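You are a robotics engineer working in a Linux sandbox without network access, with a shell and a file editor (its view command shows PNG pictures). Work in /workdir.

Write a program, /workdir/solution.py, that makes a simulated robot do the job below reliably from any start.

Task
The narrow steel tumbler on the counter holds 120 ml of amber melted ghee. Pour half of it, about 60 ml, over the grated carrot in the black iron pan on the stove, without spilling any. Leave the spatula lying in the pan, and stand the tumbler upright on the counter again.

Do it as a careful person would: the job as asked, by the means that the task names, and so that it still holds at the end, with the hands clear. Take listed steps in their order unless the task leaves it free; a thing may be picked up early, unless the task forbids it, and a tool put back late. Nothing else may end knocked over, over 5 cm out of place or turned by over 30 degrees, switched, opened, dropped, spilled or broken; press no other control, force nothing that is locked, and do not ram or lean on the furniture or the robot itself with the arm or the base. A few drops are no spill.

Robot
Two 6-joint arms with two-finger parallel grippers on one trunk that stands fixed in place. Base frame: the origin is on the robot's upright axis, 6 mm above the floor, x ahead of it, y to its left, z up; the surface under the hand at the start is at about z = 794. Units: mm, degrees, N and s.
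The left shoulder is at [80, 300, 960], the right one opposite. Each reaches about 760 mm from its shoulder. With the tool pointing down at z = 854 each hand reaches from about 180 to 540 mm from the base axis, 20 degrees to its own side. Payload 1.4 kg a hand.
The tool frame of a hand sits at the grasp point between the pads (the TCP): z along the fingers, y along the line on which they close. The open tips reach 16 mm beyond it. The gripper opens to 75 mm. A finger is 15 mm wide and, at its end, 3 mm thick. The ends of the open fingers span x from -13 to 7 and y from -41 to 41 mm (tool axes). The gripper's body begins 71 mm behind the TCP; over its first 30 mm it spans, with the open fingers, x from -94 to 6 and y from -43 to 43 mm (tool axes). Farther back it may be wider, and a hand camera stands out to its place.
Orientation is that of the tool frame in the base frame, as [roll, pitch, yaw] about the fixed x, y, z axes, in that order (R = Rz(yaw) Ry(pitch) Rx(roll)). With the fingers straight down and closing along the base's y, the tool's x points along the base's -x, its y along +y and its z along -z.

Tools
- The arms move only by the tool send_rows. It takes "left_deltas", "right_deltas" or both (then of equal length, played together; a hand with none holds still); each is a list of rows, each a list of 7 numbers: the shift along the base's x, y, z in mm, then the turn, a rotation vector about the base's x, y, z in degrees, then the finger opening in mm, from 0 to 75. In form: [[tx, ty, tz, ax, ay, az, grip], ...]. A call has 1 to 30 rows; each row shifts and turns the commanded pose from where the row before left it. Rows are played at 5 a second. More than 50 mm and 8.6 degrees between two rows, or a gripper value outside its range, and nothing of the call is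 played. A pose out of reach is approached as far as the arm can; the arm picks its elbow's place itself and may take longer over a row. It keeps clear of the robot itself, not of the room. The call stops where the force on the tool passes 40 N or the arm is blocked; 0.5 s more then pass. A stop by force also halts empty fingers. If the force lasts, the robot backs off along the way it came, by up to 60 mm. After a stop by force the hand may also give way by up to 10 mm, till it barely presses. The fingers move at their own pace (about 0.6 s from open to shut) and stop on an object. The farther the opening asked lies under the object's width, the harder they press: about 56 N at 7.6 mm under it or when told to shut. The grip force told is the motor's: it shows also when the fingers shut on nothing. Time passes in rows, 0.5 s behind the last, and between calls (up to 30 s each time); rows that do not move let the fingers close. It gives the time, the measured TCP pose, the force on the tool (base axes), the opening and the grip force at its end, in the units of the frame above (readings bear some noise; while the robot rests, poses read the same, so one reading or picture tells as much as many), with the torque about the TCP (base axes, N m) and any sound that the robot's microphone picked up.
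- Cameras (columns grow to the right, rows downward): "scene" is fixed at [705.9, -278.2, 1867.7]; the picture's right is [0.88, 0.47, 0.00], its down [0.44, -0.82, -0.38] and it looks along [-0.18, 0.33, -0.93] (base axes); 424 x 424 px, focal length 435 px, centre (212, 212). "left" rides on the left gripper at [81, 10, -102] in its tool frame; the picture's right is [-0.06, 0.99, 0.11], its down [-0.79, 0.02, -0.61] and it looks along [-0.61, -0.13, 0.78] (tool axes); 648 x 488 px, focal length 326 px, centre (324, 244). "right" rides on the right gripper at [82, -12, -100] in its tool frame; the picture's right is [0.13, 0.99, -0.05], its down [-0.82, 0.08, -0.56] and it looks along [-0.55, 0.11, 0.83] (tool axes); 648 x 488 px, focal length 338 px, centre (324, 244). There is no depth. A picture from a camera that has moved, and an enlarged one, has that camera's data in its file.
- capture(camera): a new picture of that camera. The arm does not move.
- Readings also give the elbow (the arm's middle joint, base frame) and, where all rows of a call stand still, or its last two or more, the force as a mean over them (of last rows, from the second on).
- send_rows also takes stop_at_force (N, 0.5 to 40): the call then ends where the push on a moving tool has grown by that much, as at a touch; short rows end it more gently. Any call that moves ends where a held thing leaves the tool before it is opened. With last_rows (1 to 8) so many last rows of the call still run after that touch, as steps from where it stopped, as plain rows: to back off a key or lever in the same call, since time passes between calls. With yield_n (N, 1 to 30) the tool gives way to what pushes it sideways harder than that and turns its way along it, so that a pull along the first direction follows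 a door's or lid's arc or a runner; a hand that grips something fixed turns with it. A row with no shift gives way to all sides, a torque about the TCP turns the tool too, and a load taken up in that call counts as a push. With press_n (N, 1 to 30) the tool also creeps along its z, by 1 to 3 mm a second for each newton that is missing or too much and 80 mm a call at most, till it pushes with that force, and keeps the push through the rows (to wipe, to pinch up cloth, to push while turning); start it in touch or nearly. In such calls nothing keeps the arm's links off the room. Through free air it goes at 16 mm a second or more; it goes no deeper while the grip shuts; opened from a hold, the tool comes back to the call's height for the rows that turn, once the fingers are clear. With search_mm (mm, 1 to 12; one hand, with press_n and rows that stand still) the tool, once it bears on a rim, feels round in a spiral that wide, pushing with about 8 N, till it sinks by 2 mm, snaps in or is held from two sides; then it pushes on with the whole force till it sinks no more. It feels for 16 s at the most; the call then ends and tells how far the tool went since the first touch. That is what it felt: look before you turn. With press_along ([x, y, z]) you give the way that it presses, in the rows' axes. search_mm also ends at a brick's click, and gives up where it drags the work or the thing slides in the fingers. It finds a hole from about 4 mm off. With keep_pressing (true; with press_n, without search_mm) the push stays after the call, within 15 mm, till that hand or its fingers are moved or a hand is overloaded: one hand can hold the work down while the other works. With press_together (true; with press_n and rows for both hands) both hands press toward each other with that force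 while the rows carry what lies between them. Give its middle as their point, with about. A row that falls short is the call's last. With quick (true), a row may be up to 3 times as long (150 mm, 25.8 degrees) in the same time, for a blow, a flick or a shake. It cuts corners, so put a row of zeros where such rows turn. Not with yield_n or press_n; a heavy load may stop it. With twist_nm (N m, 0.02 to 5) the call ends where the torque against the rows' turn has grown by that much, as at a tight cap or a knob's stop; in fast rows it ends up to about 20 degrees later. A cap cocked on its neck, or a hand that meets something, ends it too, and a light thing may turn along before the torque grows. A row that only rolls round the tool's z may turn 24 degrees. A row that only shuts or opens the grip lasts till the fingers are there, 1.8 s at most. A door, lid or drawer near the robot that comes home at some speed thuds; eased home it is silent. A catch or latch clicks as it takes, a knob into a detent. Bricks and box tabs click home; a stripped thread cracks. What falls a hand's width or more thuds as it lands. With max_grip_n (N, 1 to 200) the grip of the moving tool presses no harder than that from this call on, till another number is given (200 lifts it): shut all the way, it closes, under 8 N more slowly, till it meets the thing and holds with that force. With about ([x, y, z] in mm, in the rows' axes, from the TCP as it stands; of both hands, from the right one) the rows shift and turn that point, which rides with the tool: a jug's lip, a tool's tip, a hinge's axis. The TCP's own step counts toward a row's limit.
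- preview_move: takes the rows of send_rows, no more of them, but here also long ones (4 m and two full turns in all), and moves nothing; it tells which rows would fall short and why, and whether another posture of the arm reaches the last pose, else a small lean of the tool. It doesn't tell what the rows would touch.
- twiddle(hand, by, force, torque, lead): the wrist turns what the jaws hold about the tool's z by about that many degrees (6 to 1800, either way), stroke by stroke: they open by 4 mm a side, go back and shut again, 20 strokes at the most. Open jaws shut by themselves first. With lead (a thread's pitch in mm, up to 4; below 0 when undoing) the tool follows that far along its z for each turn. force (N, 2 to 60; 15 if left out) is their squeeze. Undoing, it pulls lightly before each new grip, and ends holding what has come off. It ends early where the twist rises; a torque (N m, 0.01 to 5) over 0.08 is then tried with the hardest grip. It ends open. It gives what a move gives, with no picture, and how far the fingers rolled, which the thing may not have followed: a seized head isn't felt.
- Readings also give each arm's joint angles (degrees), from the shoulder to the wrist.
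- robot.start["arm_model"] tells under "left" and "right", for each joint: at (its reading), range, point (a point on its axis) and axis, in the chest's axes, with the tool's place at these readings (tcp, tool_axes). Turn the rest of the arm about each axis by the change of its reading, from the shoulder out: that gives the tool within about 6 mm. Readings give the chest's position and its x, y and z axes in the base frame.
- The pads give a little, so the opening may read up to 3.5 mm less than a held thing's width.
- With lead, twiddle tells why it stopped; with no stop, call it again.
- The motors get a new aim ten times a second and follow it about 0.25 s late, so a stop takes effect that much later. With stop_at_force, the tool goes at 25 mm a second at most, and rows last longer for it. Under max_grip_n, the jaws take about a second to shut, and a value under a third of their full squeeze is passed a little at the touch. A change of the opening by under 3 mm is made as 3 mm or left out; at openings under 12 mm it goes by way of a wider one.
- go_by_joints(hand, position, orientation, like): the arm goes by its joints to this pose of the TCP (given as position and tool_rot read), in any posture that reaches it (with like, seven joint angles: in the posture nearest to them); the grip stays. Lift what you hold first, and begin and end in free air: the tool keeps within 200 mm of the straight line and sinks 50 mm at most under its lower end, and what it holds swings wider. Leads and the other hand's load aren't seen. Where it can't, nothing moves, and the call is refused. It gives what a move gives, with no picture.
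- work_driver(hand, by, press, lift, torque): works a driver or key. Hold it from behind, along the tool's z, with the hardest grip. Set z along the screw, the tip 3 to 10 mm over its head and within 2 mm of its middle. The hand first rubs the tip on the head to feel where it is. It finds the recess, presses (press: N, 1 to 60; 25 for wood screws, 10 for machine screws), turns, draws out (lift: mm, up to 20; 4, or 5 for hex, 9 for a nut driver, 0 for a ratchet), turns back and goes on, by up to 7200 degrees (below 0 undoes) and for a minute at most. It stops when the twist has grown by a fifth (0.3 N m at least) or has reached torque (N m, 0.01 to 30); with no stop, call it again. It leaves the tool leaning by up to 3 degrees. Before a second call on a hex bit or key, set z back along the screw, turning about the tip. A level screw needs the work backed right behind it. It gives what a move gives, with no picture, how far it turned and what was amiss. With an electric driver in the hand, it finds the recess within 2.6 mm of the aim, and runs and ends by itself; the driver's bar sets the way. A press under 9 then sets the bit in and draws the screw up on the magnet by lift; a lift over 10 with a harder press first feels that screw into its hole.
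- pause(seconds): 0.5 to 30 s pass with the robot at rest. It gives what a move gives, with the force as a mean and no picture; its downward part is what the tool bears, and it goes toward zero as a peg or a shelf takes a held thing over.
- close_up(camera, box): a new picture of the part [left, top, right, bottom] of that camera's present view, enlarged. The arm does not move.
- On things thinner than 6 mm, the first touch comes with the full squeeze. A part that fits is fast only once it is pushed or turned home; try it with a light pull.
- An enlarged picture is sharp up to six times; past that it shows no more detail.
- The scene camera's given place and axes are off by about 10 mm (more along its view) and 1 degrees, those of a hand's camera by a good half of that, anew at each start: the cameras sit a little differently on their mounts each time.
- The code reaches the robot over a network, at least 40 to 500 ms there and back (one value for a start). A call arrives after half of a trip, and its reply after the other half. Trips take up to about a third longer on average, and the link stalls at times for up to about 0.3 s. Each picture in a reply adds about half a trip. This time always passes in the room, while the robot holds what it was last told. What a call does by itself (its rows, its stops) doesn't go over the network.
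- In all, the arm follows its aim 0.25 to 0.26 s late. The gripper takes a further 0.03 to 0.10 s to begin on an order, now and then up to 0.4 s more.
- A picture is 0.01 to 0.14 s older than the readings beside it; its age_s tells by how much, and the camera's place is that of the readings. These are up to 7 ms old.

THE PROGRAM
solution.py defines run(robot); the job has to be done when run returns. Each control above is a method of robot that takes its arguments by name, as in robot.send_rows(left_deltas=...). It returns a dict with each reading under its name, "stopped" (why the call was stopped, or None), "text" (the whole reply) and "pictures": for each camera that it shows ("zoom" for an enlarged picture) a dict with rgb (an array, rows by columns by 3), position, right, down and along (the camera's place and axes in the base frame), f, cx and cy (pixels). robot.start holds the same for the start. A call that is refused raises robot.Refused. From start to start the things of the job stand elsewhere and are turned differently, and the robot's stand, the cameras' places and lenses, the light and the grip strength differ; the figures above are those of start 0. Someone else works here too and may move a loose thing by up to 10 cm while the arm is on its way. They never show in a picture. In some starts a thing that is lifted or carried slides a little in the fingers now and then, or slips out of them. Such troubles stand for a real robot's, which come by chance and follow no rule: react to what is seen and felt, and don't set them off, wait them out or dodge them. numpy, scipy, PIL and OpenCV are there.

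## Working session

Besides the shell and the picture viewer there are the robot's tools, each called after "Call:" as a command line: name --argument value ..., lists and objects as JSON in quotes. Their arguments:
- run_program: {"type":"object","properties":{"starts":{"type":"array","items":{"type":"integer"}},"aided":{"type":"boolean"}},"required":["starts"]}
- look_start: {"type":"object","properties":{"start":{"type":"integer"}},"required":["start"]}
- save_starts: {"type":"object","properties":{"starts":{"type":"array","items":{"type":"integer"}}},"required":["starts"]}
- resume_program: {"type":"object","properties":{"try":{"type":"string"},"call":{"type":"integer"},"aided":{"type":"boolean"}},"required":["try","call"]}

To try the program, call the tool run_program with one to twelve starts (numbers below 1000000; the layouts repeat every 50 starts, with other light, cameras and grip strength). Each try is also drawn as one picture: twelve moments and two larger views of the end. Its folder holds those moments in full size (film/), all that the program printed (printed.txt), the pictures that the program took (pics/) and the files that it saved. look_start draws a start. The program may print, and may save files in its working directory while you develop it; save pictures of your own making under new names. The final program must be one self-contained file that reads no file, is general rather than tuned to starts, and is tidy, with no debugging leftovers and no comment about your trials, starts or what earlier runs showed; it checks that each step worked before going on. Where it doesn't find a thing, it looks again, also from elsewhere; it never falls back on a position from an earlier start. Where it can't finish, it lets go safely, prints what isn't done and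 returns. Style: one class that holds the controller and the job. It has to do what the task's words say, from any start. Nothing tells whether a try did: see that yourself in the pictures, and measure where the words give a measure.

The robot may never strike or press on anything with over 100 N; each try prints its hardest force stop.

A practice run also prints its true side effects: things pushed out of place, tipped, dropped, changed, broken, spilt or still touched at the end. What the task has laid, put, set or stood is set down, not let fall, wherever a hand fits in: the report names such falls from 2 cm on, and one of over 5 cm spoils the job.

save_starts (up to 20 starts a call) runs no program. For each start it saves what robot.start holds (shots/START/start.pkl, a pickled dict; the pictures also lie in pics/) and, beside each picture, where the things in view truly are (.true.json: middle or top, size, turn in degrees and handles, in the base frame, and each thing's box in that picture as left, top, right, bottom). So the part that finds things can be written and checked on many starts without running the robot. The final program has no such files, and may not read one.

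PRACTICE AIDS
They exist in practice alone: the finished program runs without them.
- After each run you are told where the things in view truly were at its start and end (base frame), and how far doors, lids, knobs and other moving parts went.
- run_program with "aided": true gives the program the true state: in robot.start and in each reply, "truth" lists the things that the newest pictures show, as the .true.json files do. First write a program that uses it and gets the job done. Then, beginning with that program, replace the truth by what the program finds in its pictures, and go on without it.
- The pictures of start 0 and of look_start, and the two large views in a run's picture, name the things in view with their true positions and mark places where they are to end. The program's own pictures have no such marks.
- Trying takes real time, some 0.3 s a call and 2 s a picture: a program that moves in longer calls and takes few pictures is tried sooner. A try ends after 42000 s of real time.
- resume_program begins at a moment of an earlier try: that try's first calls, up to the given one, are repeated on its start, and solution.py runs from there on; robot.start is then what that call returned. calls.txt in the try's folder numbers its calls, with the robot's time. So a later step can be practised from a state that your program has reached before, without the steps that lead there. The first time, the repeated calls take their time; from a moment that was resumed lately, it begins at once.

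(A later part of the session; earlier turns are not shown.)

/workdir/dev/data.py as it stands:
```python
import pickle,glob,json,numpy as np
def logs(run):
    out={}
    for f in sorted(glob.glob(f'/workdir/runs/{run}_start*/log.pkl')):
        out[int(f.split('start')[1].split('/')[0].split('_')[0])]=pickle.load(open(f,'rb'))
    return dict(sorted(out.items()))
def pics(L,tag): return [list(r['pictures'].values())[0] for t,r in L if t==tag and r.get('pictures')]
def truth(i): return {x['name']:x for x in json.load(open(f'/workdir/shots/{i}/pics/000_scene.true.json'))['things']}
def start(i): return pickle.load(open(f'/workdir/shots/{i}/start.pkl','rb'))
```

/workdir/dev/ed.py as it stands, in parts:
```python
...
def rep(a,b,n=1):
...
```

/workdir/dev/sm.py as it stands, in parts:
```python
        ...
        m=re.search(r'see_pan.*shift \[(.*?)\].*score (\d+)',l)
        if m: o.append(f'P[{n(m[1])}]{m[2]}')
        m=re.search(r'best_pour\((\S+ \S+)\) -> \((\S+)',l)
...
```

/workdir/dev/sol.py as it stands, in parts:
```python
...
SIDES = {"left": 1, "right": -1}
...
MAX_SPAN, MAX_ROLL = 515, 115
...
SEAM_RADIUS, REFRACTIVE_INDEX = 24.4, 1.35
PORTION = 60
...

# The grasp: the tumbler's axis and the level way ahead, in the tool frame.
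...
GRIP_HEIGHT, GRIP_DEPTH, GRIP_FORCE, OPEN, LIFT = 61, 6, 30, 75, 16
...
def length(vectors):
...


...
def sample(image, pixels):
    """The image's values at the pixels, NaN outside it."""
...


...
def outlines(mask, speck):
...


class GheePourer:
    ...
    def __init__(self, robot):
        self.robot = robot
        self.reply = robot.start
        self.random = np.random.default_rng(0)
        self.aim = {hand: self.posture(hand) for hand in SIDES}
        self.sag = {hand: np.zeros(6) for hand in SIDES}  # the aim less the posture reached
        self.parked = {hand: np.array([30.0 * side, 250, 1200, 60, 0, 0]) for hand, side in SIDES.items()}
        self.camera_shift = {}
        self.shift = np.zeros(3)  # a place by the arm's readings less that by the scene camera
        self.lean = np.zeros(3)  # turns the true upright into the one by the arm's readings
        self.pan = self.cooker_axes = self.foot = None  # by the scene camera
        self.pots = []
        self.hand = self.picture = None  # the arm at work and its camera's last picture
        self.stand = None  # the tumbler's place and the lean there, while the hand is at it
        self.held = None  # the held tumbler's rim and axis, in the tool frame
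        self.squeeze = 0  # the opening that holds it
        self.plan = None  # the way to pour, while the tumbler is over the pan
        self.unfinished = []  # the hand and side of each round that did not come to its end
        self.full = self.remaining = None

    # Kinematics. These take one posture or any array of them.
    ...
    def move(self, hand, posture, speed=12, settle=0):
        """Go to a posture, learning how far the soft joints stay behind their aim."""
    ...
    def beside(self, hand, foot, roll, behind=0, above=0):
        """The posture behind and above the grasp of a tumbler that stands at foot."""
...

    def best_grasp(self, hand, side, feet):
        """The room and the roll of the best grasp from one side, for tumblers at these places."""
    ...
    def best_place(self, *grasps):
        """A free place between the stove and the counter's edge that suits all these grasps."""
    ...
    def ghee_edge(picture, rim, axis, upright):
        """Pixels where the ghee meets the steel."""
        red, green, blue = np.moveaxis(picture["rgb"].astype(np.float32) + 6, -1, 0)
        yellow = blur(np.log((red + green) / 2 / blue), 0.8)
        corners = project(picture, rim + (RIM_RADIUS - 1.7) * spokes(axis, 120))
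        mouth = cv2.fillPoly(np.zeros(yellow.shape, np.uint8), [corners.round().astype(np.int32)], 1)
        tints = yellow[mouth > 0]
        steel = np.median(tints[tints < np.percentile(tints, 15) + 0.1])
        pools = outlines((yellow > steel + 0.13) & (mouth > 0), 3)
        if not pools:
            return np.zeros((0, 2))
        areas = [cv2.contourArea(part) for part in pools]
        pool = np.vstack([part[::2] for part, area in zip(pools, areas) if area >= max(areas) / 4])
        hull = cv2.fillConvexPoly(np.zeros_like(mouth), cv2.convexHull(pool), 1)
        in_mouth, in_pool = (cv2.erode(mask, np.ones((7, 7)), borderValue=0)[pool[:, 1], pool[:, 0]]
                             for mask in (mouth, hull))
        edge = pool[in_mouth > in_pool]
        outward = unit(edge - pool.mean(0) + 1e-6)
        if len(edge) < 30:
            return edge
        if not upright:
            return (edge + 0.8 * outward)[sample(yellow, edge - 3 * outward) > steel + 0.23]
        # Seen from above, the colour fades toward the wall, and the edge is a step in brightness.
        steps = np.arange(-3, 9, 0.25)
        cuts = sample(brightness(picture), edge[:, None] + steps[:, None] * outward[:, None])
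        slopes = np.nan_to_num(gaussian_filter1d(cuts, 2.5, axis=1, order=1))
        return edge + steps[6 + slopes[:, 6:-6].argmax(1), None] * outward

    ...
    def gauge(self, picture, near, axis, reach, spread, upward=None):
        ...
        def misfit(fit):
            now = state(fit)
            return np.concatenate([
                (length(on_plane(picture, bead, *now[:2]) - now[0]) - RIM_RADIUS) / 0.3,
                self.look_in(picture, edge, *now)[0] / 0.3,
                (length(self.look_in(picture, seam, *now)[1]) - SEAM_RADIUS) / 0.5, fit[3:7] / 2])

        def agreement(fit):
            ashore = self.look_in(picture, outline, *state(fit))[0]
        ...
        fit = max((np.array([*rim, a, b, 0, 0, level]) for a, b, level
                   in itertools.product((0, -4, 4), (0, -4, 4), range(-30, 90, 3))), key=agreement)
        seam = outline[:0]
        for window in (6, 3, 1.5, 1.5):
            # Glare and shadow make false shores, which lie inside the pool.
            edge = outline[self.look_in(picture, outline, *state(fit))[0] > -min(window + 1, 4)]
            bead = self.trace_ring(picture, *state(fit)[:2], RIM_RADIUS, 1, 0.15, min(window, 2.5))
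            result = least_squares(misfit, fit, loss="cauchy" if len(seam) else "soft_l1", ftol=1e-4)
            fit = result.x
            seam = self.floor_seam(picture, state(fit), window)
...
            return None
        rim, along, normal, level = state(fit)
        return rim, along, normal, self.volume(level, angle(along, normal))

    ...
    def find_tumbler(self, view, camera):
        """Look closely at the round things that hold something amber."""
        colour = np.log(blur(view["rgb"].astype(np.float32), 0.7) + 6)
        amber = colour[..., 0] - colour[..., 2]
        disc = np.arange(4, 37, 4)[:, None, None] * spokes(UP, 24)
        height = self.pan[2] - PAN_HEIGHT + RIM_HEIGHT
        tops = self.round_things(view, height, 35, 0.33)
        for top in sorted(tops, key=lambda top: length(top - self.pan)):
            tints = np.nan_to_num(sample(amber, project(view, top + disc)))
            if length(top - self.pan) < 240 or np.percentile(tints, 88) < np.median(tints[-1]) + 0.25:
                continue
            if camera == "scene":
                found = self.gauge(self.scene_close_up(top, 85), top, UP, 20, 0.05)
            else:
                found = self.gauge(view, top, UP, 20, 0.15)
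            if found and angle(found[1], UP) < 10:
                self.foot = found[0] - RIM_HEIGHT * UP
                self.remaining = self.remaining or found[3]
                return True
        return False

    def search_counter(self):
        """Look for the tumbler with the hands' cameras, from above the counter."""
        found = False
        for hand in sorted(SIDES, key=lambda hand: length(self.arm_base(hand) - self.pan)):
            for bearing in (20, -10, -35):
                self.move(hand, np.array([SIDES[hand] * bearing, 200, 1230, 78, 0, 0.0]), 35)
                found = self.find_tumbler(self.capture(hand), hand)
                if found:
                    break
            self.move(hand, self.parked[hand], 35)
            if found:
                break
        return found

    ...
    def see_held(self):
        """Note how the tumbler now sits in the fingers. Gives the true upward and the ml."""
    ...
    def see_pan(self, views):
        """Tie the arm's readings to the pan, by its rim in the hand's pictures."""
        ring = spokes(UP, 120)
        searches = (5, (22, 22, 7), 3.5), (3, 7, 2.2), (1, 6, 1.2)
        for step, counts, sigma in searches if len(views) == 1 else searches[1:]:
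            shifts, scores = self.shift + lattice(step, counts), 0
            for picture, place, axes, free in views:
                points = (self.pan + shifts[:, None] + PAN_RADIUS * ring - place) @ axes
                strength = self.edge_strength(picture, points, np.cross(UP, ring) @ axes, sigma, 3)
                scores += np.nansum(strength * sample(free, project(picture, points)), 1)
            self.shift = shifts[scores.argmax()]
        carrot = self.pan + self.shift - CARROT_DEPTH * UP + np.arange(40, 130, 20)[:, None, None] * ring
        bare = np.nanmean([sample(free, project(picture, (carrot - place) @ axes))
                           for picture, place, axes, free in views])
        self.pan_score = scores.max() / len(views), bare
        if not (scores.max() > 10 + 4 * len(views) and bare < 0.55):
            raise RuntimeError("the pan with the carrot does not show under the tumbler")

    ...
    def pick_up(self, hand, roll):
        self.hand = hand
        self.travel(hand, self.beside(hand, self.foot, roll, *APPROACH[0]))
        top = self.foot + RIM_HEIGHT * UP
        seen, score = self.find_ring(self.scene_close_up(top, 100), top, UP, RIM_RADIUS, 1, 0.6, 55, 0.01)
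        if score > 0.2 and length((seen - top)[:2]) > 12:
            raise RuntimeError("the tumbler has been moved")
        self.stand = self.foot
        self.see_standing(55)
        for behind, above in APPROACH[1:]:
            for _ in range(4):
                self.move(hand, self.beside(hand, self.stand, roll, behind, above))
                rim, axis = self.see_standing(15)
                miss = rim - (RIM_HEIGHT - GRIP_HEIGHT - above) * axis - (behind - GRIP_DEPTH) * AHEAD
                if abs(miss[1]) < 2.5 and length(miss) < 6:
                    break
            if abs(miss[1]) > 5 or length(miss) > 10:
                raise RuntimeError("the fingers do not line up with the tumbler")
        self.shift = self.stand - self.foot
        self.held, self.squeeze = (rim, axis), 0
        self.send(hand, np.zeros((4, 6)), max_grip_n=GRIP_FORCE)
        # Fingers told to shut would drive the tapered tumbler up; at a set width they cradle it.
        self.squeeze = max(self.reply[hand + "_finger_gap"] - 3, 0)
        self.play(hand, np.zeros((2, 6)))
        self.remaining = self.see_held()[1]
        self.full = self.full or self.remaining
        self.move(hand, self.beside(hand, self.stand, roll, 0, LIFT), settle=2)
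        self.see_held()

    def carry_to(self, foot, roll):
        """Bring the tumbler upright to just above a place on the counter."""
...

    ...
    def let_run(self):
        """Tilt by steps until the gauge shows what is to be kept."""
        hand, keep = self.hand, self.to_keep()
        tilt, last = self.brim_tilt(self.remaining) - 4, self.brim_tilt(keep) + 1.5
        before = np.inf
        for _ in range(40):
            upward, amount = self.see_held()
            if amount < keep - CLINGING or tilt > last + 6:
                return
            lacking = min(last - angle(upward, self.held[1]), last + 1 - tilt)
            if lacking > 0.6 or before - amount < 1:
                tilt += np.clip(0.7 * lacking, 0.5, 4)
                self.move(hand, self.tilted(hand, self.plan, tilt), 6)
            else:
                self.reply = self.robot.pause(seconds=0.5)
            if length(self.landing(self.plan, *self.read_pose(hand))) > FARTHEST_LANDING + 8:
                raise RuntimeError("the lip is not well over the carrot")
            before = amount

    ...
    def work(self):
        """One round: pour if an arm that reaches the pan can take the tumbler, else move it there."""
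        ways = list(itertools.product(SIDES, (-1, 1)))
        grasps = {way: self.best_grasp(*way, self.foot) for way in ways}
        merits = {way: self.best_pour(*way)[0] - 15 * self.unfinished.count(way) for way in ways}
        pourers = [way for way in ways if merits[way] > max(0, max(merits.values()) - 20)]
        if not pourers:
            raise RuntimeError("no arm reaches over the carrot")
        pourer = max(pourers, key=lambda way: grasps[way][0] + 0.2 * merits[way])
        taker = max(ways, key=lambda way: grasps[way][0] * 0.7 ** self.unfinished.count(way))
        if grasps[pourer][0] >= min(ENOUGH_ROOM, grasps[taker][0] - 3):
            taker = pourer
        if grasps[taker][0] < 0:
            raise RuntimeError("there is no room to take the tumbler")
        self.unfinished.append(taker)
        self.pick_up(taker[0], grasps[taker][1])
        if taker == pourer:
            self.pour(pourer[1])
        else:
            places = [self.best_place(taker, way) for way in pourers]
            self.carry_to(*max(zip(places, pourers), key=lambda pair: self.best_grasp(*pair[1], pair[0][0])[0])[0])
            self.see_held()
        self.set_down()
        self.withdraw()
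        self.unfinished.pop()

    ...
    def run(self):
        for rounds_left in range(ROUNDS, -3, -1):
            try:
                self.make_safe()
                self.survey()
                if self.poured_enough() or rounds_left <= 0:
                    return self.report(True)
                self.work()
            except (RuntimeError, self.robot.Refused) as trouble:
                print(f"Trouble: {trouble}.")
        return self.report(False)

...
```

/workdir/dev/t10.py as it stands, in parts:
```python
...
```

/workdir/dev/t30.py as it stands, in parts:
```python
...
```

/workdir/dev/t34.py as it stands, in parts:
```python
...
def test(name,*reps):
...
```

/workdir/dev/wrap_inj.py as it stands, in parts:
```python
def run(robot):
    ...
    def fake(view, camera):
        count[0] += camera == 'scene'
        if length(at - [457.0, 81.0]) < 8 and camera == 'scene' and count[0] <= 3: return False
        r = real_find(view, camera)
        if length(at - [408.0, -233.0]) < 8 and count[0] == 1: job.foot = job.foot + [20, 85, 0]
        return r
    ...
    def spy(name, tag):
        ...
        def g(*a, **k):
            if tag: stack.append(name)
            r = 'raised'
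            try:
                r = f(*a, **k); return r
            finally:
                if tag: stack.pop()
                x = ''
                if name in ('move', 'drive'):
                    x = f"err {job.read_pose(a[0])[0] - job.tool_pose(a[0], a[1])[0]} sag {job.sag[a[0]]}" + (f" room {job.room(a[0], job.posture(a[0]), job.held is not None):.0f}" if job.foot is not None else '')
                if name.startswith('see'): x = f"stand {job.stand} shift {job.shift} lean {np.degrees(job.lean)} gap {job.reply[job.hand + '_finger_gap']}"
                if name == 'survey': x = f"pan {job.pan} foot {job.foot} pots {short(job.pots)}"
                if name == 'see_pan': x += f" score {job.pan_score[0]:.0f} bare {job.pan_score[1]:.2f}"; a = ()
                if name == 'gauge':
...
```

```bash
cd /workdir/dev; python - <<'E'
from ed import *
rep("pools = outlines((yellow > steel + 0.13) & (mouth > 0), 3)","pools = outlines((yellow > steel + (0.13 if upright else 0.09)) & (mouth > 0), 3)")
rep("""            return (edge + 0.8 * outward)[sample(yellow, edge - 3 * outward) > steel + 0.23]
""","""            contrast = sample(yellow, edge - 4 * outward) - sample(yellow, edge + 4 * outward)
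            return (edge + 0.8 * outward)[contrast > 0.1]
""")
rep("""- SEAM_RADIUS) / 0.5, fit[3:7] / 2])""","""- SEAM_RADIUS) / 0.5,
                fit[3:5] / 2,
                np.repeat(fit[5:7] / 6, 80)])  # in many small terms, which the robust loss leaves whole""")
rep("if np.mean(abs(result.fun) < 1.7) < 0.58 or len(edge) < 20 or length(fit[5:7]) > 14:","if np.mean(abs(result.fun[:seen]) < 1.7) < 0.58 or len(edge) < 20 or length(fit[5:7]) > 12:")
rep("""            fit = result.x
""","""            fit, seen = result.x, len(bead) + len(edge) + len(seam)
""")
rep("""CLINGING = 1  # what runs back from the lip and the wall when the tumbler is righted
""","")
rep("amount < keep - CLINGING or","amount < keep or")
rep("""            for bearing in (20, -10, -35):
                self.move(hand, np.array([SIDES[hand] * bearing, 200, 1230, 78, 0, 0.0]), 35)
""","""            side = SIDES[hand]
            for bearing in (50, 20, -15):
                self.move(hand, np.array([side * bearing, 340.0, 1230, 72, -side * 42, -side * MAX_ROLL]), 35)
""")
rep("""                self.remaining = self.remaining or found[3]
""","")
rep("""        self.full = self.remaining = None
""","""        self.full = None  # the ml gauged before pouring
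        self.remaining = 2 * PORTION
""")
rep("""        self.remaining = self.see_held()[1]
        self.full = self.full or self.remaining
        self.move(hand, self.beside(hand, self.stand, roll, 0, LIFT), settle=2)
        self.see_held()
""","""        amount = self.see_held()[1]
        self.move(hand, self.beside(hand, self.stand, roll, 0, LIFT), settle=2)
        if abs(self.see_held()[1] - amount) > 8:
            raise RuntimeError("the ghee's level is not clear")
        self.full, self.remaining = self.full or amount, amount
""")
rep("except (RuntimeError, self.robot.Refused) as trouble:","except (RuntimeError, ValueError, cv2.error, self.robot.Refused) as trouble:")
rep("""        self.pan_score = scores.max() / len(views), bare
""","")
rep("""            places = [self.best_place(taker, way) for way in pourers]
            self.carry_to(*max(zip(places, pourers), key=lambda pair: self.best_grasp(*pair[1], pair[0][0])[0])[0])
""","""            places = {way: self.best_place(taker, way) for way in pourers}
            pourer = max(pourers, key=lambda way: self.best_grasp(*way, places[way][0])[0])
            self.carry_to(*places[pourer])
""")
E
sed -i 's/x += f" score {job.pan_score\[0\]:.0f} bare {job.pan_score\[1\]:.2f}"/x += " score 0"/' wrap.py wrap_inj.py; sed -i "s/o.append(f'P\[{n(m\[1\])}\]{m\[2\]}')/o.append(f'P[{n(m[1])}]')/" sm.py; awk 'length>110{print FILENAME": "FNR": "length}' sol.py; awk 'length>100' sol.py | wc -l; time OMP_NUM_THREADS=1 python t30.py stand scene held 2>&1| grep -v -E '012:(88|78).* a[12] t\+0 1[12].$' | tail -30; OMP_NUM_THREADS=1 python -c "
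from t34 import *
test('now')"
```

```text
26
012:55:86 scene 0 [-15. -11.  15.] a7 t+0 0 -> [-16. -11.  15.] a2 t+0 57
012:78:107 stand 0 none -> none
012:78:108 stand 0 none -> none
013:77:16 stand 0 none -> none
013:77:18 stand 0 none -> none
013:77:23 stand 0 none -> none
013:77:25 stand 0 none -> none
013:79:12 stand 0 none -> none
013:79:13 stand 0 none -> none
648
now 150 none [] tilt -1.9±0.8[-4,-0] pre 1.5±2.2[-4,5] end -2.2±2.1[-5,3]
real	2m9.741s
user	4m2.039s
sys	0m2.714s
```

```bash
cd /workdir/dev; sed -i 's/\[20, 85, 0\]/[10, 35, 0]/' wrap_inj.py; cat sol.py wrap_inj.py > ../solution.py; python t10.py | tail -2
```

```text
39 l-115 40 P127 78,-20 [-60.  30. 100.] | l115 -24 P143 85,-20 [-50.  30.  90.] | r-115 -24 | r103 40
0.4593358039855957
```

Call:
run_program --starts '[127,129,108,111,117,118,119,120,125,137,138,102]' --aided true

```text
start 127: the program ran to its end; ended at 168 s after 110 calls; force stops 0; side effects: none; picture: runs/014_start127/film.png
truly, at the start (base frame, mm): steel tumbler middle [457.0, 81.0, 844.0], turned 129.0 degrees; kadai pan middle [764.0, 143.0, 990.0], turned -87.0 degrees; teaspoon middle [553.0, -253.0, 801.0], turned -75.0 degrees; right burner knob middle [569.0, 118.0, 849.0], turned to 0.0 degrees (shut 0.0, open 180.0); steel cashew bowl middle [598.0, -482.0, 812.0], turned -87.0 degrees; steel sugar bowl middle [664.0, -368.0, 812.0], turned -77.0 degrees; left burner knob middle [544.0, 544.0, 849.0], turned to 0.0 degrees (shut 0.0, open 180.0); gas stove middle [737.0, 350.0, 842.0], turned -87.0 degrees; steel raisin bowl middle [584.0, -578.0, 812.0], turned -87.0 degrees; steel spatula middle [612.0, 62.0, 1014.0], turned 14.0 degrees; steel milk pot middle [773.0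, -211.0, 846.0], turned -113.0 degrees; ghee canister lid middle [787.0, -375.0, 864.0], turned -87.0 degrees; ghee canister middle [787.0, -375.0, 832.0], turned -87.0 degrees; pan support middle [765.0, 130.0, 902.0], turned -87.0 degrees; drip ring middle [765.0, 130.0, 887.0], turned -87.0 degrees; drip ring middle [739.0, 555.0, 887.0], turned -87.0 degrees
truly, at the end (base frame, mm): steel tumbler middle [442.0, 100.0, 844.0], turned 132.0 degrees; kadai pan middle [764.0, 144.0, 990.0], turned -87.0 degrees; left burner knob middle [544.0, 544.0, 849.0], turned to 0.0 degrees (shut 0.0, open 180.0)
truly, parts that move: right burner knob turns from 0 (shut) to 180 (open) degrees: 0 at the start, 0 to 0 on the way, 0 at the end; left burner knob turns from 0 (shut) to 180 (open) degrees: 0 at the start, 0 to 0 on the way, 0 at the end
Trouble: the tumbler has been moved.
Done: about 58 of 117 ml are poured, and the tumbler stands.

start 129: the program ran to its end; ended at 158 s after 90 calls; force stops 0; side effects: none; picture: runs/014_start129/film.png
truly, at the start (base frame, mm): steel tumbler middle [408.0, -233.0, 856.0], turned 155.0 degrees; kadai pan middle [782.0, -151.0, 1002.0], turned -96.0 degrees; teaspoon middle [374.0, -486.0, 813.0], turned -33.0 degrees; left burner knob middle [630.0, 280.0, 861.0], turned to 0.0 degrees (shut 0.0, open 180.0); right burner knob middle [586.0, -144.0, 861.0], turned to 0.0 degrees (shut 0.0, open 180.0); dish cloth middle [483.0, 608.0, 807.0], its own corners [[345.0, 782.0, 807.0], [312.0, 481.0, 808.0], [613.0, 441.0, 807.0], [646.0, 742.0, 809.0]], 100% lying open; steel milk pot middle [577.0, -498.0, 858.0], turned -143.0 degrees; steel sugar bowl middle [401.0, -659.0, 825.0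], turned -96.0 degrees; steel spatula middle [619.0, -206.0, 1027.0], turned 5.0 degrees; drip ring middle [824.0, 260.0, 900.0], turned -96.0 degrees; pan support middle [824.0, 260.0, 913.0], turned -96.0 degrees; burner head middle [824.0, 260.0, 913.0], turned -96.0 degrees
truly, at the end (base frame, mm): steel tumbler middle [394.0, -229.0, 856.0], turned 169.0 degrees; kadai pan middle [782.0, -150.0, 1002.0], turned -96.0 degrees; teaspoon middle [374.0, -486.0, 813.0], turned -33.0 degrees; steel sugar bowl middle [401.0, -659.0, 825.0], turned -96.0 degrees; steel milk pot middle [577.0, -498.0, 858.0], turned -143.0 degrees; dish cloth middle [483.0, 608.0, 807.0], its own corners [[345.0, 782.0, 807.0], [312.0, 481.0, 808.0], [613.0, 441.0, 807.0], [646.0, 742.0, 809.0]], 100% lying open; steel cashew bowl middle [365.0, -761.0, 825.0], turned -96.0 degrees; ghee canister lid middle [569.0, -687.0, 876.0], turned -96.0 degrees; left burner knob middle [630.0, 280.0, 861.0], turned to 0.0 degrees (shut 0.0, open 180.0); ghee canister middle [569.0, -687.0, 844.0], turned -96.0 degrees; steel spatula middle [620.0, -205.0, 1026.0], turned 5.0 degrees; cardamom canister lid middle [529.0, -783.0, 856.0], turned -96.0 degrees; right burner knob middle [586.0, -144.0, 861.0], turned to 0.0 degrees (shut 0.0, open 180.0); sugar canister lid middle [711.0, -620.0, 921.0], turned -127.0 degrees
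truly, parts that move: left burner knob turns from 0 (shut) to 180 (open) degrees: 0 at the start, 0 to 0 on the way, 0 at the end; right burner knob turns from 0 (shut) to 180 (open) degrees: 0 at the start, 0 to 0 on the way, 0 at the end
Trouble: the tumbler has been moved.
Done: about 57 of 120 ml are poured, and the tumbler stands.

start 108: the program ran to its end; ended at 205 s after 127 calls; force stops 0; side effects: none; picture: runs/014_start108/film.png
truly, at the start (base frame, mm): steel tumbler middle [350.0, -73.0, 852.0], turned 30.0 degrees; kadai pan middle [737.0, 152.0, 998.0], turned -90.0 degrees; teaspoon middle [330.0, -248.0, 809.0], turned 15.0 degrees; steel sugar bowl middle [410.0, -391.0, 821.0], turned -90.0 degrees; steel milk pot middle [584.0, -250.0, 854.0], turned -76.0 degrees; steel cashew bowl middle [385.0, -496.0, 821.0], turned -90.0 degrees; right burner knob middle [541.0, 140.0, 857.0], turned to 0.0 degrees (shut 0.0, open 180.0); cardamom canister lid middle [550.0, -502.0, 852.0], turned -90.0 degrees; cardamom canister middle [550.0, -502.0, 830.0], turned -90.0 degrees; ghee canister lid middle [646.0, -415.0, 872.0], turned -79.0 degrees; ghee canister middle [646.0, -415.0, 840.0], turned -79.0 degrees; steel raisin bowl middle [364.0, -591.0, 821.0], turned -90.0 degrees; left burner knob middle [544.0, 566.0, 857.0], turned to 0.0 degrees (shut 0.0, open 180.0); steel spatula middle [580.0, 81.0, 1023.0], turned 11.0 degrees; gas stove middle [724.0, 360.0, 850.0], turned -90.0 degrees; steel serving bowl middle [514.0, -652.0, 835.0], turned -90.0 degrees
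truly, at the end (base frame, mm): steel tumbler middle [313.0, -16.0, 852.0], turned 51.0 degrees; kadai pan middle [737.0, 152.0, 998.0], turned -91.0 degrees; steel cashew bowl middle [385.0, -496.0, 821.0], turned -90.0 degrees; steel sugar bowl middle [410.0, -391.0, 821.0], turned -90.0 degrees; steel raisin bowl middle [364.0, -591.0, 821.0], turned -90.0 degrees; cardamom canister lid middle [550.0, -502.0, 852.0], turned -90.0 degrees; teaspoon middle [330.0, -248.0, 809.0], turned 15.0 degrees; left burner knob middle [544.0, 566.0, 857.0], turned to 0.0 degrees (shut 0.0, open 180.0); cardamom canister middle [550.0, -502.0, 830.0], turned -90.0 degrees; steel serving bowl middle [514.0, -652.0, 835.0], turned -90.0 degrees; ghee canister lid middle [646.0, -415.0, 872.0], turned -79.0 degrees; steel milk pot middle [584.0, -250.0, 854.0], turned -76.0 degrees; ghee canister middle [646.0, -415.0, 840.0], turned -79.0 degrees; right burner knob middle [541.0, 140.0, 857.0], turned to 0.0 degrees (shut 0.0, open 180.0)
truly, parts that move: right burner knob turns from 0 (shut) to 180 (open) degrees: 0 at the start, 0 to 0 on the way, 0 at the end; left burner knob turns from 0 (shut) to 180 (open) degrees: 0 at the start, 0 to 0 on the way, 0 at the end; dial turns from 0 (shut) to 355 (open) degrees: 0 at the start, 0 to 0 on the way, 0 at the end
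Done: about 59 of 120 ml are poured, and the tumbler stands.

start 111: the program ran to its end; ended at 134 s after 78 calls; force stops 0; side effects: none; picture: runs/014_start111/film.png
truly, at the start (base frame, mm): steel tumbler middle [430.0, -140.0, 855.0], turned 12.0 degrees; kadai pan middle [756.0, 40.0, 1002.0], turned -92.0 degrees; teaspoon middle [517.0, -336.0, 813.0], turned 19.0 degrees; left burner knob middle [574.0, 458.0, 861.0], turned to 0.0 degrees (shut 0.0, open 180.0); steel sugar bowl middle [587.0, -466.0, 824.0], turned -108.0 degrees; right burner knob middle [561.0, 32.0, 861.0], turned to 0.0 degrees (shut 0.0, open 180.0); steel cashew bowl middle [534.0, -576.0, 824.0], turned -92.0 degrees; steel milk pot middle [731.0, -272.0, 857.0], turned -70.0 degrees; gas stove middle [749.0, 248.0, 854.0], turned -92.0 degrees; steel spatula middle [598.0, -27.0, 1026.0], turned 9.0 degrees; steel raisin bowl middle [511.0, -670.0, 824.0], turned -92.0 degrees; drip ring middle [770.0, 452.0, 899.0], turned -92.0 degrees; pan support middle [770.0, 452.0, 912.0], turned -92.0 degrees; burner head middle [770.0, 452.0, 912.0], turned -92.0 degrees; cardamom canister lid middle [698.0, -586.0, 856.0], turned -92.0 degrees; cardamom canister middle [698.0, -586.0, 833.0], turned -92.0 degrees
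truly, at the end (base frame, mm): steel tumbler middle [434.0, -143.0, 855.0], turned 4.0 degrees; kadai pan middle [757.0, 40.0, 1002.0], turned -92.0 degrees; left burner knob middle [574.0, 458.0, 861.0], turned to 0.0 degrees (shut 0.0, open 180.0); steel cashew bowl middle [534.0, -576.0, 824.0], turned -92.0 degrees; teaspoon middle [517.0, -336.0, 813.0], turned 19.0 degrees; steel sugar bowl middle [587.0, -466.0, 824.0], turned -108.0 degrees; steel raisin bowl middle [511.0, -670.0, 824.0], turned -92.0 degrees; dish cloth middle [405.0, 775.0, 806.0], its own corners [[255.0, 938.0, 807.0], [243.0, 636.0, 807.0], [546.0, 618.0, 807.0], [558.0, 920.0, 808.0]], 100% lying open; cardamom canister lid middle [698.0, -586.0, 856.0], turned -92.0 degrees
truly, parts that move: left burner knob turns from 0 (shut) to 180 (open) degrees: 0 at the start, 0 to 0 on the way, 0 at the end; right burner knob turns from 0 (shut) to 180 (open) degrees: 0 at the start, 0 to 0 on the way, 0 at the end
Done: about 56 of 119 ml are poured, and the tumbler stands.

start 117: the program ran to its end; ended at 134 s after 88 calls; force stops 0; side effects: none; picture: runs/014_start117/film.png
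truly, at the start (base frame, mm): steel tumbler middle [384.0, -125.0, 846.0], turned 31.0 degrees; kadai pan middle [758.0, 68.0, 993.0], turned -91.0 degrees; teaspoon middle [392.0, -331.0, 804.0], turned -75.0 degrees; steel sugar bowl middle [505.0, -490.0, 815.0], turned -82.0 degrees; steel milk pot middle [638.0, -291.0, 848.0], turned -89.0 degrees; left burner knob middle [568.0, 483.0, 852.0], turned to 0.0 degrees (shut 0.0, open 180.0); steel cashew bowl middle [440.0, -578.0, 815.0], turned -91.0 degrees; right burner knob middle [563.0, 57.0, 852.0], turned to 0.0 degrees (shut 0.0, open 180.0); ghee canister lid middle [636.0, -486.0, 867.0], turned -91.0 degrees; ghee canister middle [636.0, -486.0, 834.0], turned -91.0 degrees; gas stove middle [747.0, 276.0, 845.0], turned -91.0 degrees; cardamom canister lid middle [605.0, -585.0, 847.0], turned -91.0 degrees; cardamom canister middle [605.0, -585.0, 824.0], turned -91.0 degrees; sugar canister lid middle [746.0, -420.0, 912.0], turned -88.0 degrees; sugar canister middle [746.0, -420.0, 857.0], turned -88.0 degrees; steel raisin bowl middle [418.0, -673.0, 815.0], turned -91.0 degrees
truly, at the end (base frame, mm): steel tumbler middle [438.0, -129.0, 846.0], turned 12.0 degrees; kadai pan middle [759.0, 68.0, 993.0], turned -91.0 degrees; teaspoon middle [392.0, -331.0, 804.0], turned -75.0 degrees; steel cashew bowl middle [440.0, -578.0, 815.0], turned -91.0 degrees; steel sugar bowl middle [505.0, -490.0, 815.0], turned -82.0 degrees; left burner knob middle [568.0, 483.0, 852.0], turned to 0.0 degrees (shut 0.0, open 180.0); steel raisin bowl middle [418.0, -673.0, 815.0], turned -91.0 degrees; ghee canister lid middle [636.0, -486.0, 867.0], turned -91.0 degrees; cardamom canister lid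 middle [605.0, -585.0, 847.0], turned -91.0 degrees; ghee canister middle [636.0, -486.0, 834.0], turned -91.0 degrees; cardamom canister middle [605.0, -585.0, 824.0], turned -91.0 degrees; steel milk pot middle [638.0, -291.0, 848.0], turned -89.0 degrees; steel serving bowl middle [568.0, -735.0, 830.0], turned -91.0 degrees; sugar canister lid middle [746.0, -420.0, 912.0], turned -88.0 degrees
truly, parts that move: left burner knob turns from 0 (shut) to 180 (open) degrees: 0 at the start, 0 to 0 on the way, 0 at the end; right burner knob turns from 0 (shut) to 180 (open) degrees: 0 at the start, 0 to 0 on the way, 0 at the end
Done: about 58 of 120 ml are poured, and the tumbler stands.

start 118: the program ran to its end; ended at 496 s after 338 calls; force stops 0; side effects: none; picture: runs/014_start118/film.png
truly, at the start (base frame, mm): steel tumbler middle [394.0, -183.0, 844.0], turned 160.0 degrees; kadai pan middle [762.0, 60.0, 991.0], turned -90.0 degrees; teaspoon middle [464.0, -426.0, 802.0], turned 18.0 degrees; left burner knob middle [564.0, 472.0, 850.0], turned to 0.0 degrees (shut 0.0, open 180.0); steel sugar bowl middle [576.0, -483.0, 813.0], turned -40.0 degrees; right burner knob middle [566.0, 46.0, 850.0], turned to 0.0 degrees (shut 0.0, open 180.0); steel milk pot middle [707.0, -290.0, 846.0], turned -137.0 degrees; ghee canister lid middle [698.0, -450.0, 865.0], turned -57.0 degrees; ghee canister middle [698.0, -450.0, 833.0], turned -57.0 degrees; gas stove middle [747.0, 268.0, 843.0], turned -90.0 degrees; steel spatula middle [606.0, -12.0, 1015.0], turned 11.0 degrees; drip ring middle [760.0, 473.0, 888.0], turned -90.0 degrees; pan support middle [760.0, 473.0, 901.0], turned -90.0 degrees; burner head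 middle [760.0, 473.0, 901.0], turned -90.0 degrees; cardamom canister middle [682.0, -595.0, 823.0], turned -90.0 degrees; drip ring middle [762.0, 47.0, 888.0], turned -90.0 degrees
truly, at the end (base frame, mm): steel tumbler middle [372.0, -67.0, 844.0], turned -179.0 degrees; kadai pan middle [762.0, 61.0, 991.0], turned -90.0 degrees; teaspoon middle [464.0, -426.0, 802.0], turned 18.0 degrees; left burner knob middle [564.0, 472.0, 850.0], turned to 0.0 degrees (shut 0.0, open 180.0); steel cashew bowl middle [517.0, -591.0, 813.0], turned -90.0 degrees; steel sugar bowl middle [576.0, -483.0, 813.0], turned -40.0 degrees; steel raisin bowl middle [498.0, -686.0, 813.0], turned -90.0 degrees; ghee canister lid middle [698.0, -450.0, 865.0], turned -57.0 degrees; dish cloth middle [383.0, 782.0, 796.0], its own corners [[227.0, 940.0, 796.0], [226.0, 637.0, 797.0], [530.0, 631.0, 796.0], [531.0, 933.0, 798.0]], 100% lying open; ghee canister middle [698.0, -450.0, 833.0], turned -57.0 degrees; cardamom canister lid middle [682.0, -595.0, 845.0], turned -90.0 degrees
truly, parts that move: left burner knob turns from 0 (shut) to 180 (open) degrees: 0 at the start, 0 to 0 on the way, 0 at the end; right burner knob turns from 0 (shut) to 180 (open) degrees: 0 at the start, 0 to 0 on the way, 0 at the end
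Trouble: the tumbler with the ghee does not show in the hand.
Done: about 66 of 119 ml are poured, and the tumbler stands.

start 119: the program ran to its end; ended at 19 s after 31 calls; force stops 0; side effects: none; picture: runs/014_start119/film.png
truly, at the start (base frame, mm): steel tumbler middle [376.0, -177.0, 854.0], turned 104.0 degrees; kadai pan middle [753.0, -25.0, 1001.0], turned -95.0 degrees; teaspoon middle [518.0, -324.0, 812.0], turned -69.0 degrees; left burner knob middle [595.0, 404.0, 860.0], turned to 0.0 degrees (shut 0.0, open 180.0); steel sugar bowl middle [557.0, -477.0, 823.0], turned -80.0 degrees; steel cashew bowl middle [500.0, -572.0, 823.0], turned -95.0 degrees; right burner knob middle [557.0, -21.0, 860.0], turned to 0.0 degrees (shut 0.0, open 180.0); ghee canister lid middle [688.0, -480.0, 875.0], turned -96.0 degrees; steel spatula middle [591.0, -82.0, 1025.0], turned 6.0 degrees; ghee canister middle [688.0, -480.0, 843.0], turned -96.0 degrees; steel milk pot middle [738.0, -335.0, 856.0], turned -132.0 degrees; steel raisin bowl middle [471.0, -665.0, 823.0], turned -95.0 degrees; gas stove middle [757.0, 184.0, 853.0], turned -95.0 degrees; cardamom canister lid middle [663.0, -592.0, 855.0], turned -95.0 degrees; cardamom canister middle [663.0, -592.0, 833.0], turned -95.0 degrees; drip ring middle [790.0, 386.0, 898.0], turned -95.0 degrees
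truly, at the end (base frame, mm): steel tumbler middle [376.0, -177.0, 854.0], turned 104.0 degrees; kadai pan middle [753.0, -25.0, 1001.0], turned -95.0 degrees; steel cashew bowl middle [500.0, -572.0, 823.0], turned -95.0 degrees; steel sugar bowl middle [557.0, -477.0, 823.0], turned -80.0 degrees; teaspoon middle [518.0, -324.0, 812.0], turned -69.0 degrees; left burner knob middle [595.0, 404.0, 860.0], turned to 0.0 degrees (shut 0.0, open 180.0); steel raisin bowl middle [471.0, -665.0, 823.0], turned -95.0 degrees; dish cloth middle [444.0, 729.0, 806.0], its own corners [[304.0, 901.0, 806.0], [274.0, 600.0, 807.0], [576.0, 565.0, 806.0], [605.0, 866.0, 808.0]], 100% lying open; ghee canister lid middle [688.0, -480.0, 875.0], turned -96.0 degrees; cardamom canister lid middle [663.0, -592.0, 855.0], turned -95.0 degrees; ghee canister middle [688.0, -480.0, 843.0], turned -96.0 degrees; cardamom canister middle [663.0, -592.0, 833.0], turned -95.0 degrees
truly, parts that move: left burner knob turns from 0 (shut) to 180 (open) degrees: 0 at the start, 0 to 0 on the way, 0 at the end; right burner knob turns from 0 (shut) to 180 (open) degrees: 0 at the start, 0 to 0 on the way, 0 at the end
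Trouble: there is no room to take the tumbler.
Trouble: there is no room to take the tumbler.
Trouble: there is no room to take the tumbler.
Trouble: there is no room to take the tumbler.
Trouble: there is no room to take the tumbler.
Trouble: there is no room to take the tumbler.
Trouble: there is no room to take the tumbler.
Trouble: there is no room to take the tumbler.
Not done: about 0 ml are poured where 60 ml were asked, and the tumbler stands on the counter.

start 120: the program ran to its end; ended at 265 s after 200 calls; force stops 0; side effects: none; picture: runs/014_start120/film.png
truly, at the start (base frame, mm): steel tumbler middle [415.0, -210.0, 842.0], turned 180.0 degrees; kadai pan middle [756.0, 110.0, 989.0], turned -86.0 degrees; teaspoon middle [412.0, -345.0, 800.0], turned -51.0 degrees; steel sugar bowl middle [542.0, -458.0, 811.0], turned -91.0 degrees; steel milk pot middle [628.0, -246.0, 845.0], turned -44.0 degrees; left burner knob middle [529.0, 507.0, 848.0], turned to 0.0 degrees (shut 0.0, open 180.0); right burner knob middle [562.0, 82.0, 848.0], turned to 0.0 degrees (shut 0.0, open 180.0); steel cashew bowl middle [490.0, -563.0, 811.0], turned -86.0 degrees; gas stove middle [726.0, 317.0, 841.0], turned -86.0 degrees; ghee canister lid middle [713.0, -453.0, 863.0], turned -126.0 degrees; ghee canister middle [713.0, -453.0, 831.0], turned -126.0 degrees; cardamom canister lid middle [655.0, -555.0, 843.0], turned -86.0 degrees; cardamom canister middle [655.0, -555.0, 821.0], turned -86.0 degrees; steel raisin bowl middle [477.0, -659.0, 811.0], turned -86.0 degrees; steel spatula middle [605.0, 27.0, 1013.0], turned 15.0 degrees; drip ring middle [724.0, 522.0, 886.0], turned -86.0 degrees
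truly, at the end (base frame, mm): steel tumbler middle [442.0, 124.0, 842.0], turned -128.0 degrees; kadai pan middle [756.0, 111.0, 989.0], turned -86.0 degrees; teaspoon middle [412.0, -345.0, 800.0], turned -51.0 degrees; left burner knob middle [529.0, 507.0, 848.0], turned to 0.0 degrees (shut 0.0, open 180.0); steel cashew bowl middle [490.0, -563.0, 811.0], turned -86.0 degrees; steel sugar bowl middle [542.0, -458.0, 811.0], turned -91.0 degrees; steel raisin bowl middle [477.0, -659.0, 811.0], turned -86.0 degrees; cardamom canister lid middle [655.0, -555.0, 843.0], turned -86.0 degrees; steel milk pot middle [628.0, -246.0, 845.0], turned -44.0 degrees; cardamom canister middle [655.0, -555.0, 821.0], turned -86.0 degrees; ghee canister lid middle [713.0, -453.0, 863.0], turned -126.0 degrees; burner head middle [724.0, 522.0, 900.0], turned -86.0 degrees; pan support middle [724.0, 522.0, 899.0], turned -86.0 degrees; ghee canister middle [713.0, -453.0, 831.0], turned -126.0 degrees; drip ring middle [724.0, 522.0, 886.0], turned -86.0 degrees
truly, parts that move: left burner knob turns from 0 (shut) to 180 (open) degrees: 0 at the start, 0 to 0 on the way, 0 at the end; right burner knob turns from 0 (shut) to 180 (open) degrees: 0 at the start, 0 to 0 on the way, 0 at the end
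Done: about 61 of 119 ml are poured, and the tumbler stands.

start 125: the program ran to its end; ended at 172 s after 130 calls; force stops 0; side effects: none; picture: runs/014_start125/film.png
truly, at the start (base frame, mm): steel tumbler middle [321.0, -161.0, 853.0], turned -42.0 degrees; kadai pan middle [724.0, 82.0, 1000.0], turned -90.0 degrees; teaspoon middle [398.0, -296.0, 811.0], turned 39.0 degrees; steel sugar bowl middle [416.0, -428.0, 822.0], turned -103.0 degrees; steel milk pot middle [635.0, -294.0, 855.0], turned -111.0 degrees; left burner knob middle [531.0, 496.0, 859.0], turned to 0.0 degrees (shut 0.0, open 180.0); ghee canister lid middle [583.0, -456.0, 873.0], turned -143.0 degrees; ghee canister middle [583.0, -456.0, 841.0], turned -143.0 degrees; right burner knob middle [528.0, 70.0, 859.0], turned to 0.0 degrees (shut 0.0, open 180.0); steel cashew bowl middle [429.0, -567.0, 822.0], turned -90.0 degrees; gas stove middle [711.0, 290.0, 851.0], turned -90.0 degrees; cardamom canister lid middle [594.0, -573.0, 853.0], turned -90.0 degrees; cardamom canister middle [594.0, -573.0, 831.0], turned -90.0 degrees; second kitchen drawers kitchen drawer middle [450.0, 263.0, 539.0], slid to 0.0 (shut 0.0, open 475.0); steel spatula middle [567.0, 11.0, 1024.0], turned 11.0 degrees; drip ring middle [726.0, 495.0, 897.0], turned -90.0 degrees
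truly, at the end (base frame, mm): steel tumbler middle [325.0, -47.0, 853.0], turned -32.0 degrees; kadai pan middle [724.0, 82.0, 1000.0], turned -90.0 degrees; steel sugar bowl middle [416.0, -428.0, 822.0], turned -103.0 degrees; steel cashew bowl middle [429.0, -567.0, 822.0], turned -90.0 degrees; left burner knob middle [531.0, 496.0, 859.0], turned to 0.0 degrees (shut 0.0, open 180.0); teaspoon middle [398.0, -296.0, 811.0], turned 39.0 degrees; ghee canister lid middle [583.0, -456.0, 873.0], turned -143.0 degrees; steel raisin bowl middle [408.0, -662.0, 822.0], turned -90.0 degrees; ghee canister middle [583.0, -456.0, 841.0], turned -143.0 degrees; cardamom canister lid middle [594.0, -573.0, 853.0], turned -90.0 degrees; cardamom canister middle [594.0, -573.0, 831.0], turned -90.0 degrees; steel milk pot middle [635.0, -294.0, 855.0], turned -111.0 degrees; steel serving bowl middle [558.0, -722.0, 836.0], turned -90.0 degrees; burner head middle [726.0, 495.0, 910.0], turned -90.0 degrees; pan support middle [726.0, 495.0, 910.0], turned -90.0 degrees; drip ring middle [726.0, 495.0, 897.0], turned -90.0 degrees
truly, parts that move: left burner knob turns from 0 (shut) to 180 (open) degrees: 0 at the start, 0 to 0 on the way, 0 at the end; right burner knob turns from 0 (shut) to 180 (open) degrees: 0 at the start, 0 to 0 on the way, 0 at the end; second kitchen drawers kitchen drawer slides from 0 (shut) to 475 (open) mm: 0 at the start, 0 to 0 on the way, 0 at the end
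Done: about 57 of 118 ml are poured, and the tumbler stands.

start 137: the program ran to its end; ended at 127 s after 82 calls; force stops 0; side effects: none; picture: runs/014_start137/film.png
truly, at the start (base frame, mm): steel tumbler middle [384.0, -107.0, 849.0], turned 86.0 degrees; kadai pan middle [754.0, 47.0, 996.0], turned -93.0 degrees; teaspoon middle [504.0, -296.0, 807.0], turned -29.0 degrees; steel sugar bowl middle [546.0, -430.0, 818.0], turned -87.0 degrees; steel milk pot middle [684.0, -340.0, 851.0], turned -118.0 degrees; steel cashew bowl middle [523.0, -557.0, 818.0], turned -93.0 degrees; right burner knob middle [558.0, 43.0, 855.0], turned to 0.0 degrees (shut 0.0, open 180.0); gas stove middle [749.0, 255.0, 848.0], turned -93.0 degrees; steel raisin bowl middle [498.0, -651.0, 818.0], turned -93.0 degrees; steel spatula middle [594.0, -18.0, 1020.0], turned 8.0 degrees; cardamom canister lid middle [687.0, -570.0, 850.0], turned -93.0 degrees; cardamom canister middle [687.0, -570.0, 827.0], turned -93.0 degrees; drip ring middle [773.0, 459.0, 893.0], turned -93.0 degrees; pan support middle [773.0, 459.0, 906.0], turned -93.0 degrees; burner head middle [773.0, 459.0, 906.0], turned -93.0 degrees; ghee canister lid middle [776.0, -493.0, 870.0], turned -127.0 degrees
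truly, at the end (base frame, mm): steel tumbler middle [428.0, -112.0, 849.0], turned 89.0 degrees; kadai pan middle [754.0, 47.0, 996.0], turned -93.0 degrees; left burner knob middle [577.0, 468.0, 855.0], turned to 0.0 degrees (shut 0.0, open 180.0); steel sugar bowl middle [546.0, -430.0, 818.0], turned -87.0 degrees; steel cashew bowl middle [523.0, -557.0, 818.0], turned -93.0 degrees; teaspoon middle [504.0, -296.0, 807.0], turned -29.0 degrees; steel raisin bowl middle [498.0, -651.0, 818.0], turned -93.0 degrees; dish cloth middle [412.0, 787.0, 800.0], its own corners [[264.0, 953.0, 801.0], [248.0, 650.0, 801.0], [551.0, 628.0, 801.0], [567.0, 930.0, 802.0]], 100% lying open; steel milk pot middle [684.0, -340.0, 851.0], turned -118.0 degrees; cardamom canister lid middle [687.0, -570.0, 850.0], turned -93.0 degrees; cardamom canister middle [687.0, -570.0, 827.0], turned -93.0 degrees
truly, parts that move: right burner knob turns from 0 (shut) to 180 (open) degrees: 0 at the start, 0 to 0 on the way, 0 at the end; left burner knob turns from 0 (shut) to 180 (open) degrees: 0 at the start, 0 to 0 on the way, 0 at the end
Done: about 56 of 120 ml are poured, and the tumbler stands.

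start 138: the program ran to its end; ended at 188 s after 120 calls; force stops 0; side effects: none; picture: runs/014_start138/film.png
truly, at the start (base frame, mm): steel tumbler middle [327.0, -178.0, 857.0], turned -163.0 degrees; kadai pan middle [766.0, 159.0, 1004.0], turned -87.0 degrees; teaspoon middle [356.0, -291.0, 815.0], turned -13.0 degrees; steel sugar bowl middle [459.0, -377.0, 826.0], turned -30.0 degrees; steel milk pot middle [576.0, -256.0, 859.0], turned -45.0 degrees; steel cashew bowl middle [406.0, -509.0, 826.0], turned -87.0 degrees; right burner knob middle [571.0, 136.0, 863.0], turned to 0.0 degrees (shut 0.0, open 180.0); ghee canister lid middle [627.0, -422.0, 878.0], turned -50.0 degrees; ghee canister middle [627.0, -422.0, 845.0], turned -50.0 degrees; cardamom canister lid middle [571.0, -506.0, 858.0], turned -87.0 degrees; cardamom canister middle [571.0, -506.0, 835.0], turned -87.0 degrees; left burner knob middle [551.0, 562.0, 863.0], turned to 0.0 degrees (shut 0.0, open 180.0); steel raisin bowl middle [391.0, -605.0, 826.0], turned -87.0 degrees; gas stove middle [742.0, 366.0, 856.0], turned -87.0 degrees; steel spatula middle [613.0, 80.0, 1028.0], turned 14.0 degrees; sugar canister middle [773.0, -285.0, 868.0], turned -49.0 degrees
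truly, at the end (base frame, mm): steel tumbler middle [333.0, -80.0, 857.0], turned -149.0 degrees; kadai pan middle [766.0, 159.0, 1004.0], turned -87.0 degrees; steel cashew bowl middle [406.0, -509.0, 826.0], turned -87.0 degrees; steel sugar bowl middle [459.0, -377.0, 826.0], turned -30.0 degrees; steel raisin bowl middle [391.0, -605.0, 826.0], turned -87.0 degrees; teaspoon middle [356.0, -291.0, 815.0], turned -13.0 degrees; left burner knob middle [551.0, 562.0, 863.0], turned to 0.0 degrees (shut 0.0, open 180.0); cardamom canister lid middle [571.0, -506.0, 858.0], turned -87.0 degrees; cardamom canister middle [571.0, -506.0, 835.0], turned -87.0 degrees; ghee canister lid middle [627.0, -422.0, 878.0], turned -50.0 degrees; steel serving bowl middle [543.0, -658.0, 841.0], turned -87.0 degrees; ghee canister middle [627.0, -422.0, 845.0], turned -50.0 degrees; steel milk pot middle [576.0, -256.0, 859.0], turned -45.0 degrees; right burner knob middle [571.0, 136.0, 863.0], turned to 0.0 degrees (shut 0.0, open 180.0)
truly, parts that move: right burner knob turns from 0 (shut) to 180 (open) degrees: 0 at the start, 0 to 0 on the way, 0 at the end; left burner knob turns from 0 (shut) to 180 (open) degrees: 0 at the start, 0 to 0 on the way, 0 at the end; dial turns from 0 (shut) to 355 (open) degrees: 0 at the start, 0 to 0 on the way, 0 at the end
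Done: about 64 of 119 ml are poured, and the tumbler stands.

start 102: the program ran to its end; ended at 192 s after 121 calls; force stops 0; side effects: none; picture: runs/014_start102/film.png
truly, at the start (base frame, mm): steel tumbler middle [341.0, -109.0, 849.0], turned -43.0 degrees; kadai pan middle [754.0, 64.0, 996.0], turned -91.0 degrees; teaspoon middle [390.0, -392.0, 807.0], turned 16.0 degrees; steel milk pot middle [551.0, -264.0, 851.0], turned -141.0 degrees; steel sugar bowl middle [392.0, -473.0, 818.0], turned -91.0 degrees; ghee canister lid middle [518.0, -454.0, 870.0], turned -108.0 degrees; ghee canister middle [518.0, -454.0, 838.0], turned -108.0 degrees; left burner knob middle [568.0, 481.0, 855.0], turned to 0.0 degrees (shut 0.0, open 180.0); steel cashew bowl middle [365.0, -577.0, 818.0], turned -91.0 degrees; right burner knob middle [558.0, 56.0, 855.0], turned to 0.0 degrees (shut 0.0, open 180.0); cardamom canister lid middle [530.0, -586.0, 850.0], turned -91.0 degrees; cardamom canister middle [530.0, -586.0, 828.0], turned -91.0 degrees; sugar canister lid middle [694.0, -414.0, 915.0], turned -122.0 degrees; sugar canister middle [694.0, -414.0, 860.0], turned -122.0 degrees; gas stove middle [745.0, 273.0, 848.0], turned -91.0 degrees; steel raisin bowl middle [343.0, -671.0, 818.0], turned -91.0 degrees
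truly, at the end (base frame, mm): steel tumbler middle [348.0, -68.0, 849.0], turned -33.0 degrees; kadai pan middle [755.0, 65.0, 996.0], turned -91.0 degrees; steel sugar bowl middle [392.0, -473.0, 818.0], turned -91.0 degrees; teaspoon middle [390.0, -392.0, 807.0], turned 16.0 degrees; ghee canister lid middle [518.0, -454.0, 870.0], turned -108.0 degrees; steel cashew bowl middle [365.0, -577.0, 818.0], turned -91.0 degrees; ghee canister middle [518.0, -454.0, 838.0], turned -108.0 degrees; left burner knob middle [568.0, 481.0, 855.0], turned to 0.0 degrees (shut 0.0, open 180.0); cardamom canister lid middle [530.0, -586.0, 850.0], turned -91.0 degrees; steel raisin bowl middle [343.0, -671.0, 818.0], turned -91.0 degrees; cardamom canister middle [530.0, -586.0, 828.0], turned -91.0 degrees; steel milk pot middle [551.0, -264.0, 851.0], turned -141.0 degrees; sugar canister lid middle [694.0, -414.0, 915.0], turned -122.0 degrees; steel serving bowl middle [491.0, -735.0, 833.0], turned -91.0 degrees; sugar canister middle [694.0, -414.0, 860.0], turned -122.0 degrees
truly, parts that move: left burner knob turns from 0 (shut) to 180 (open) degrees: 0 at the start, 0 to 0 on the way, 0 at the end; right burner knob turns from 0 (shut) to 180 (open) degrees: 0 at the start, 0 to 0 on the way, 0 at the end
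Done: about 67 of 119 ml are poured, and the tumbler stands.
```

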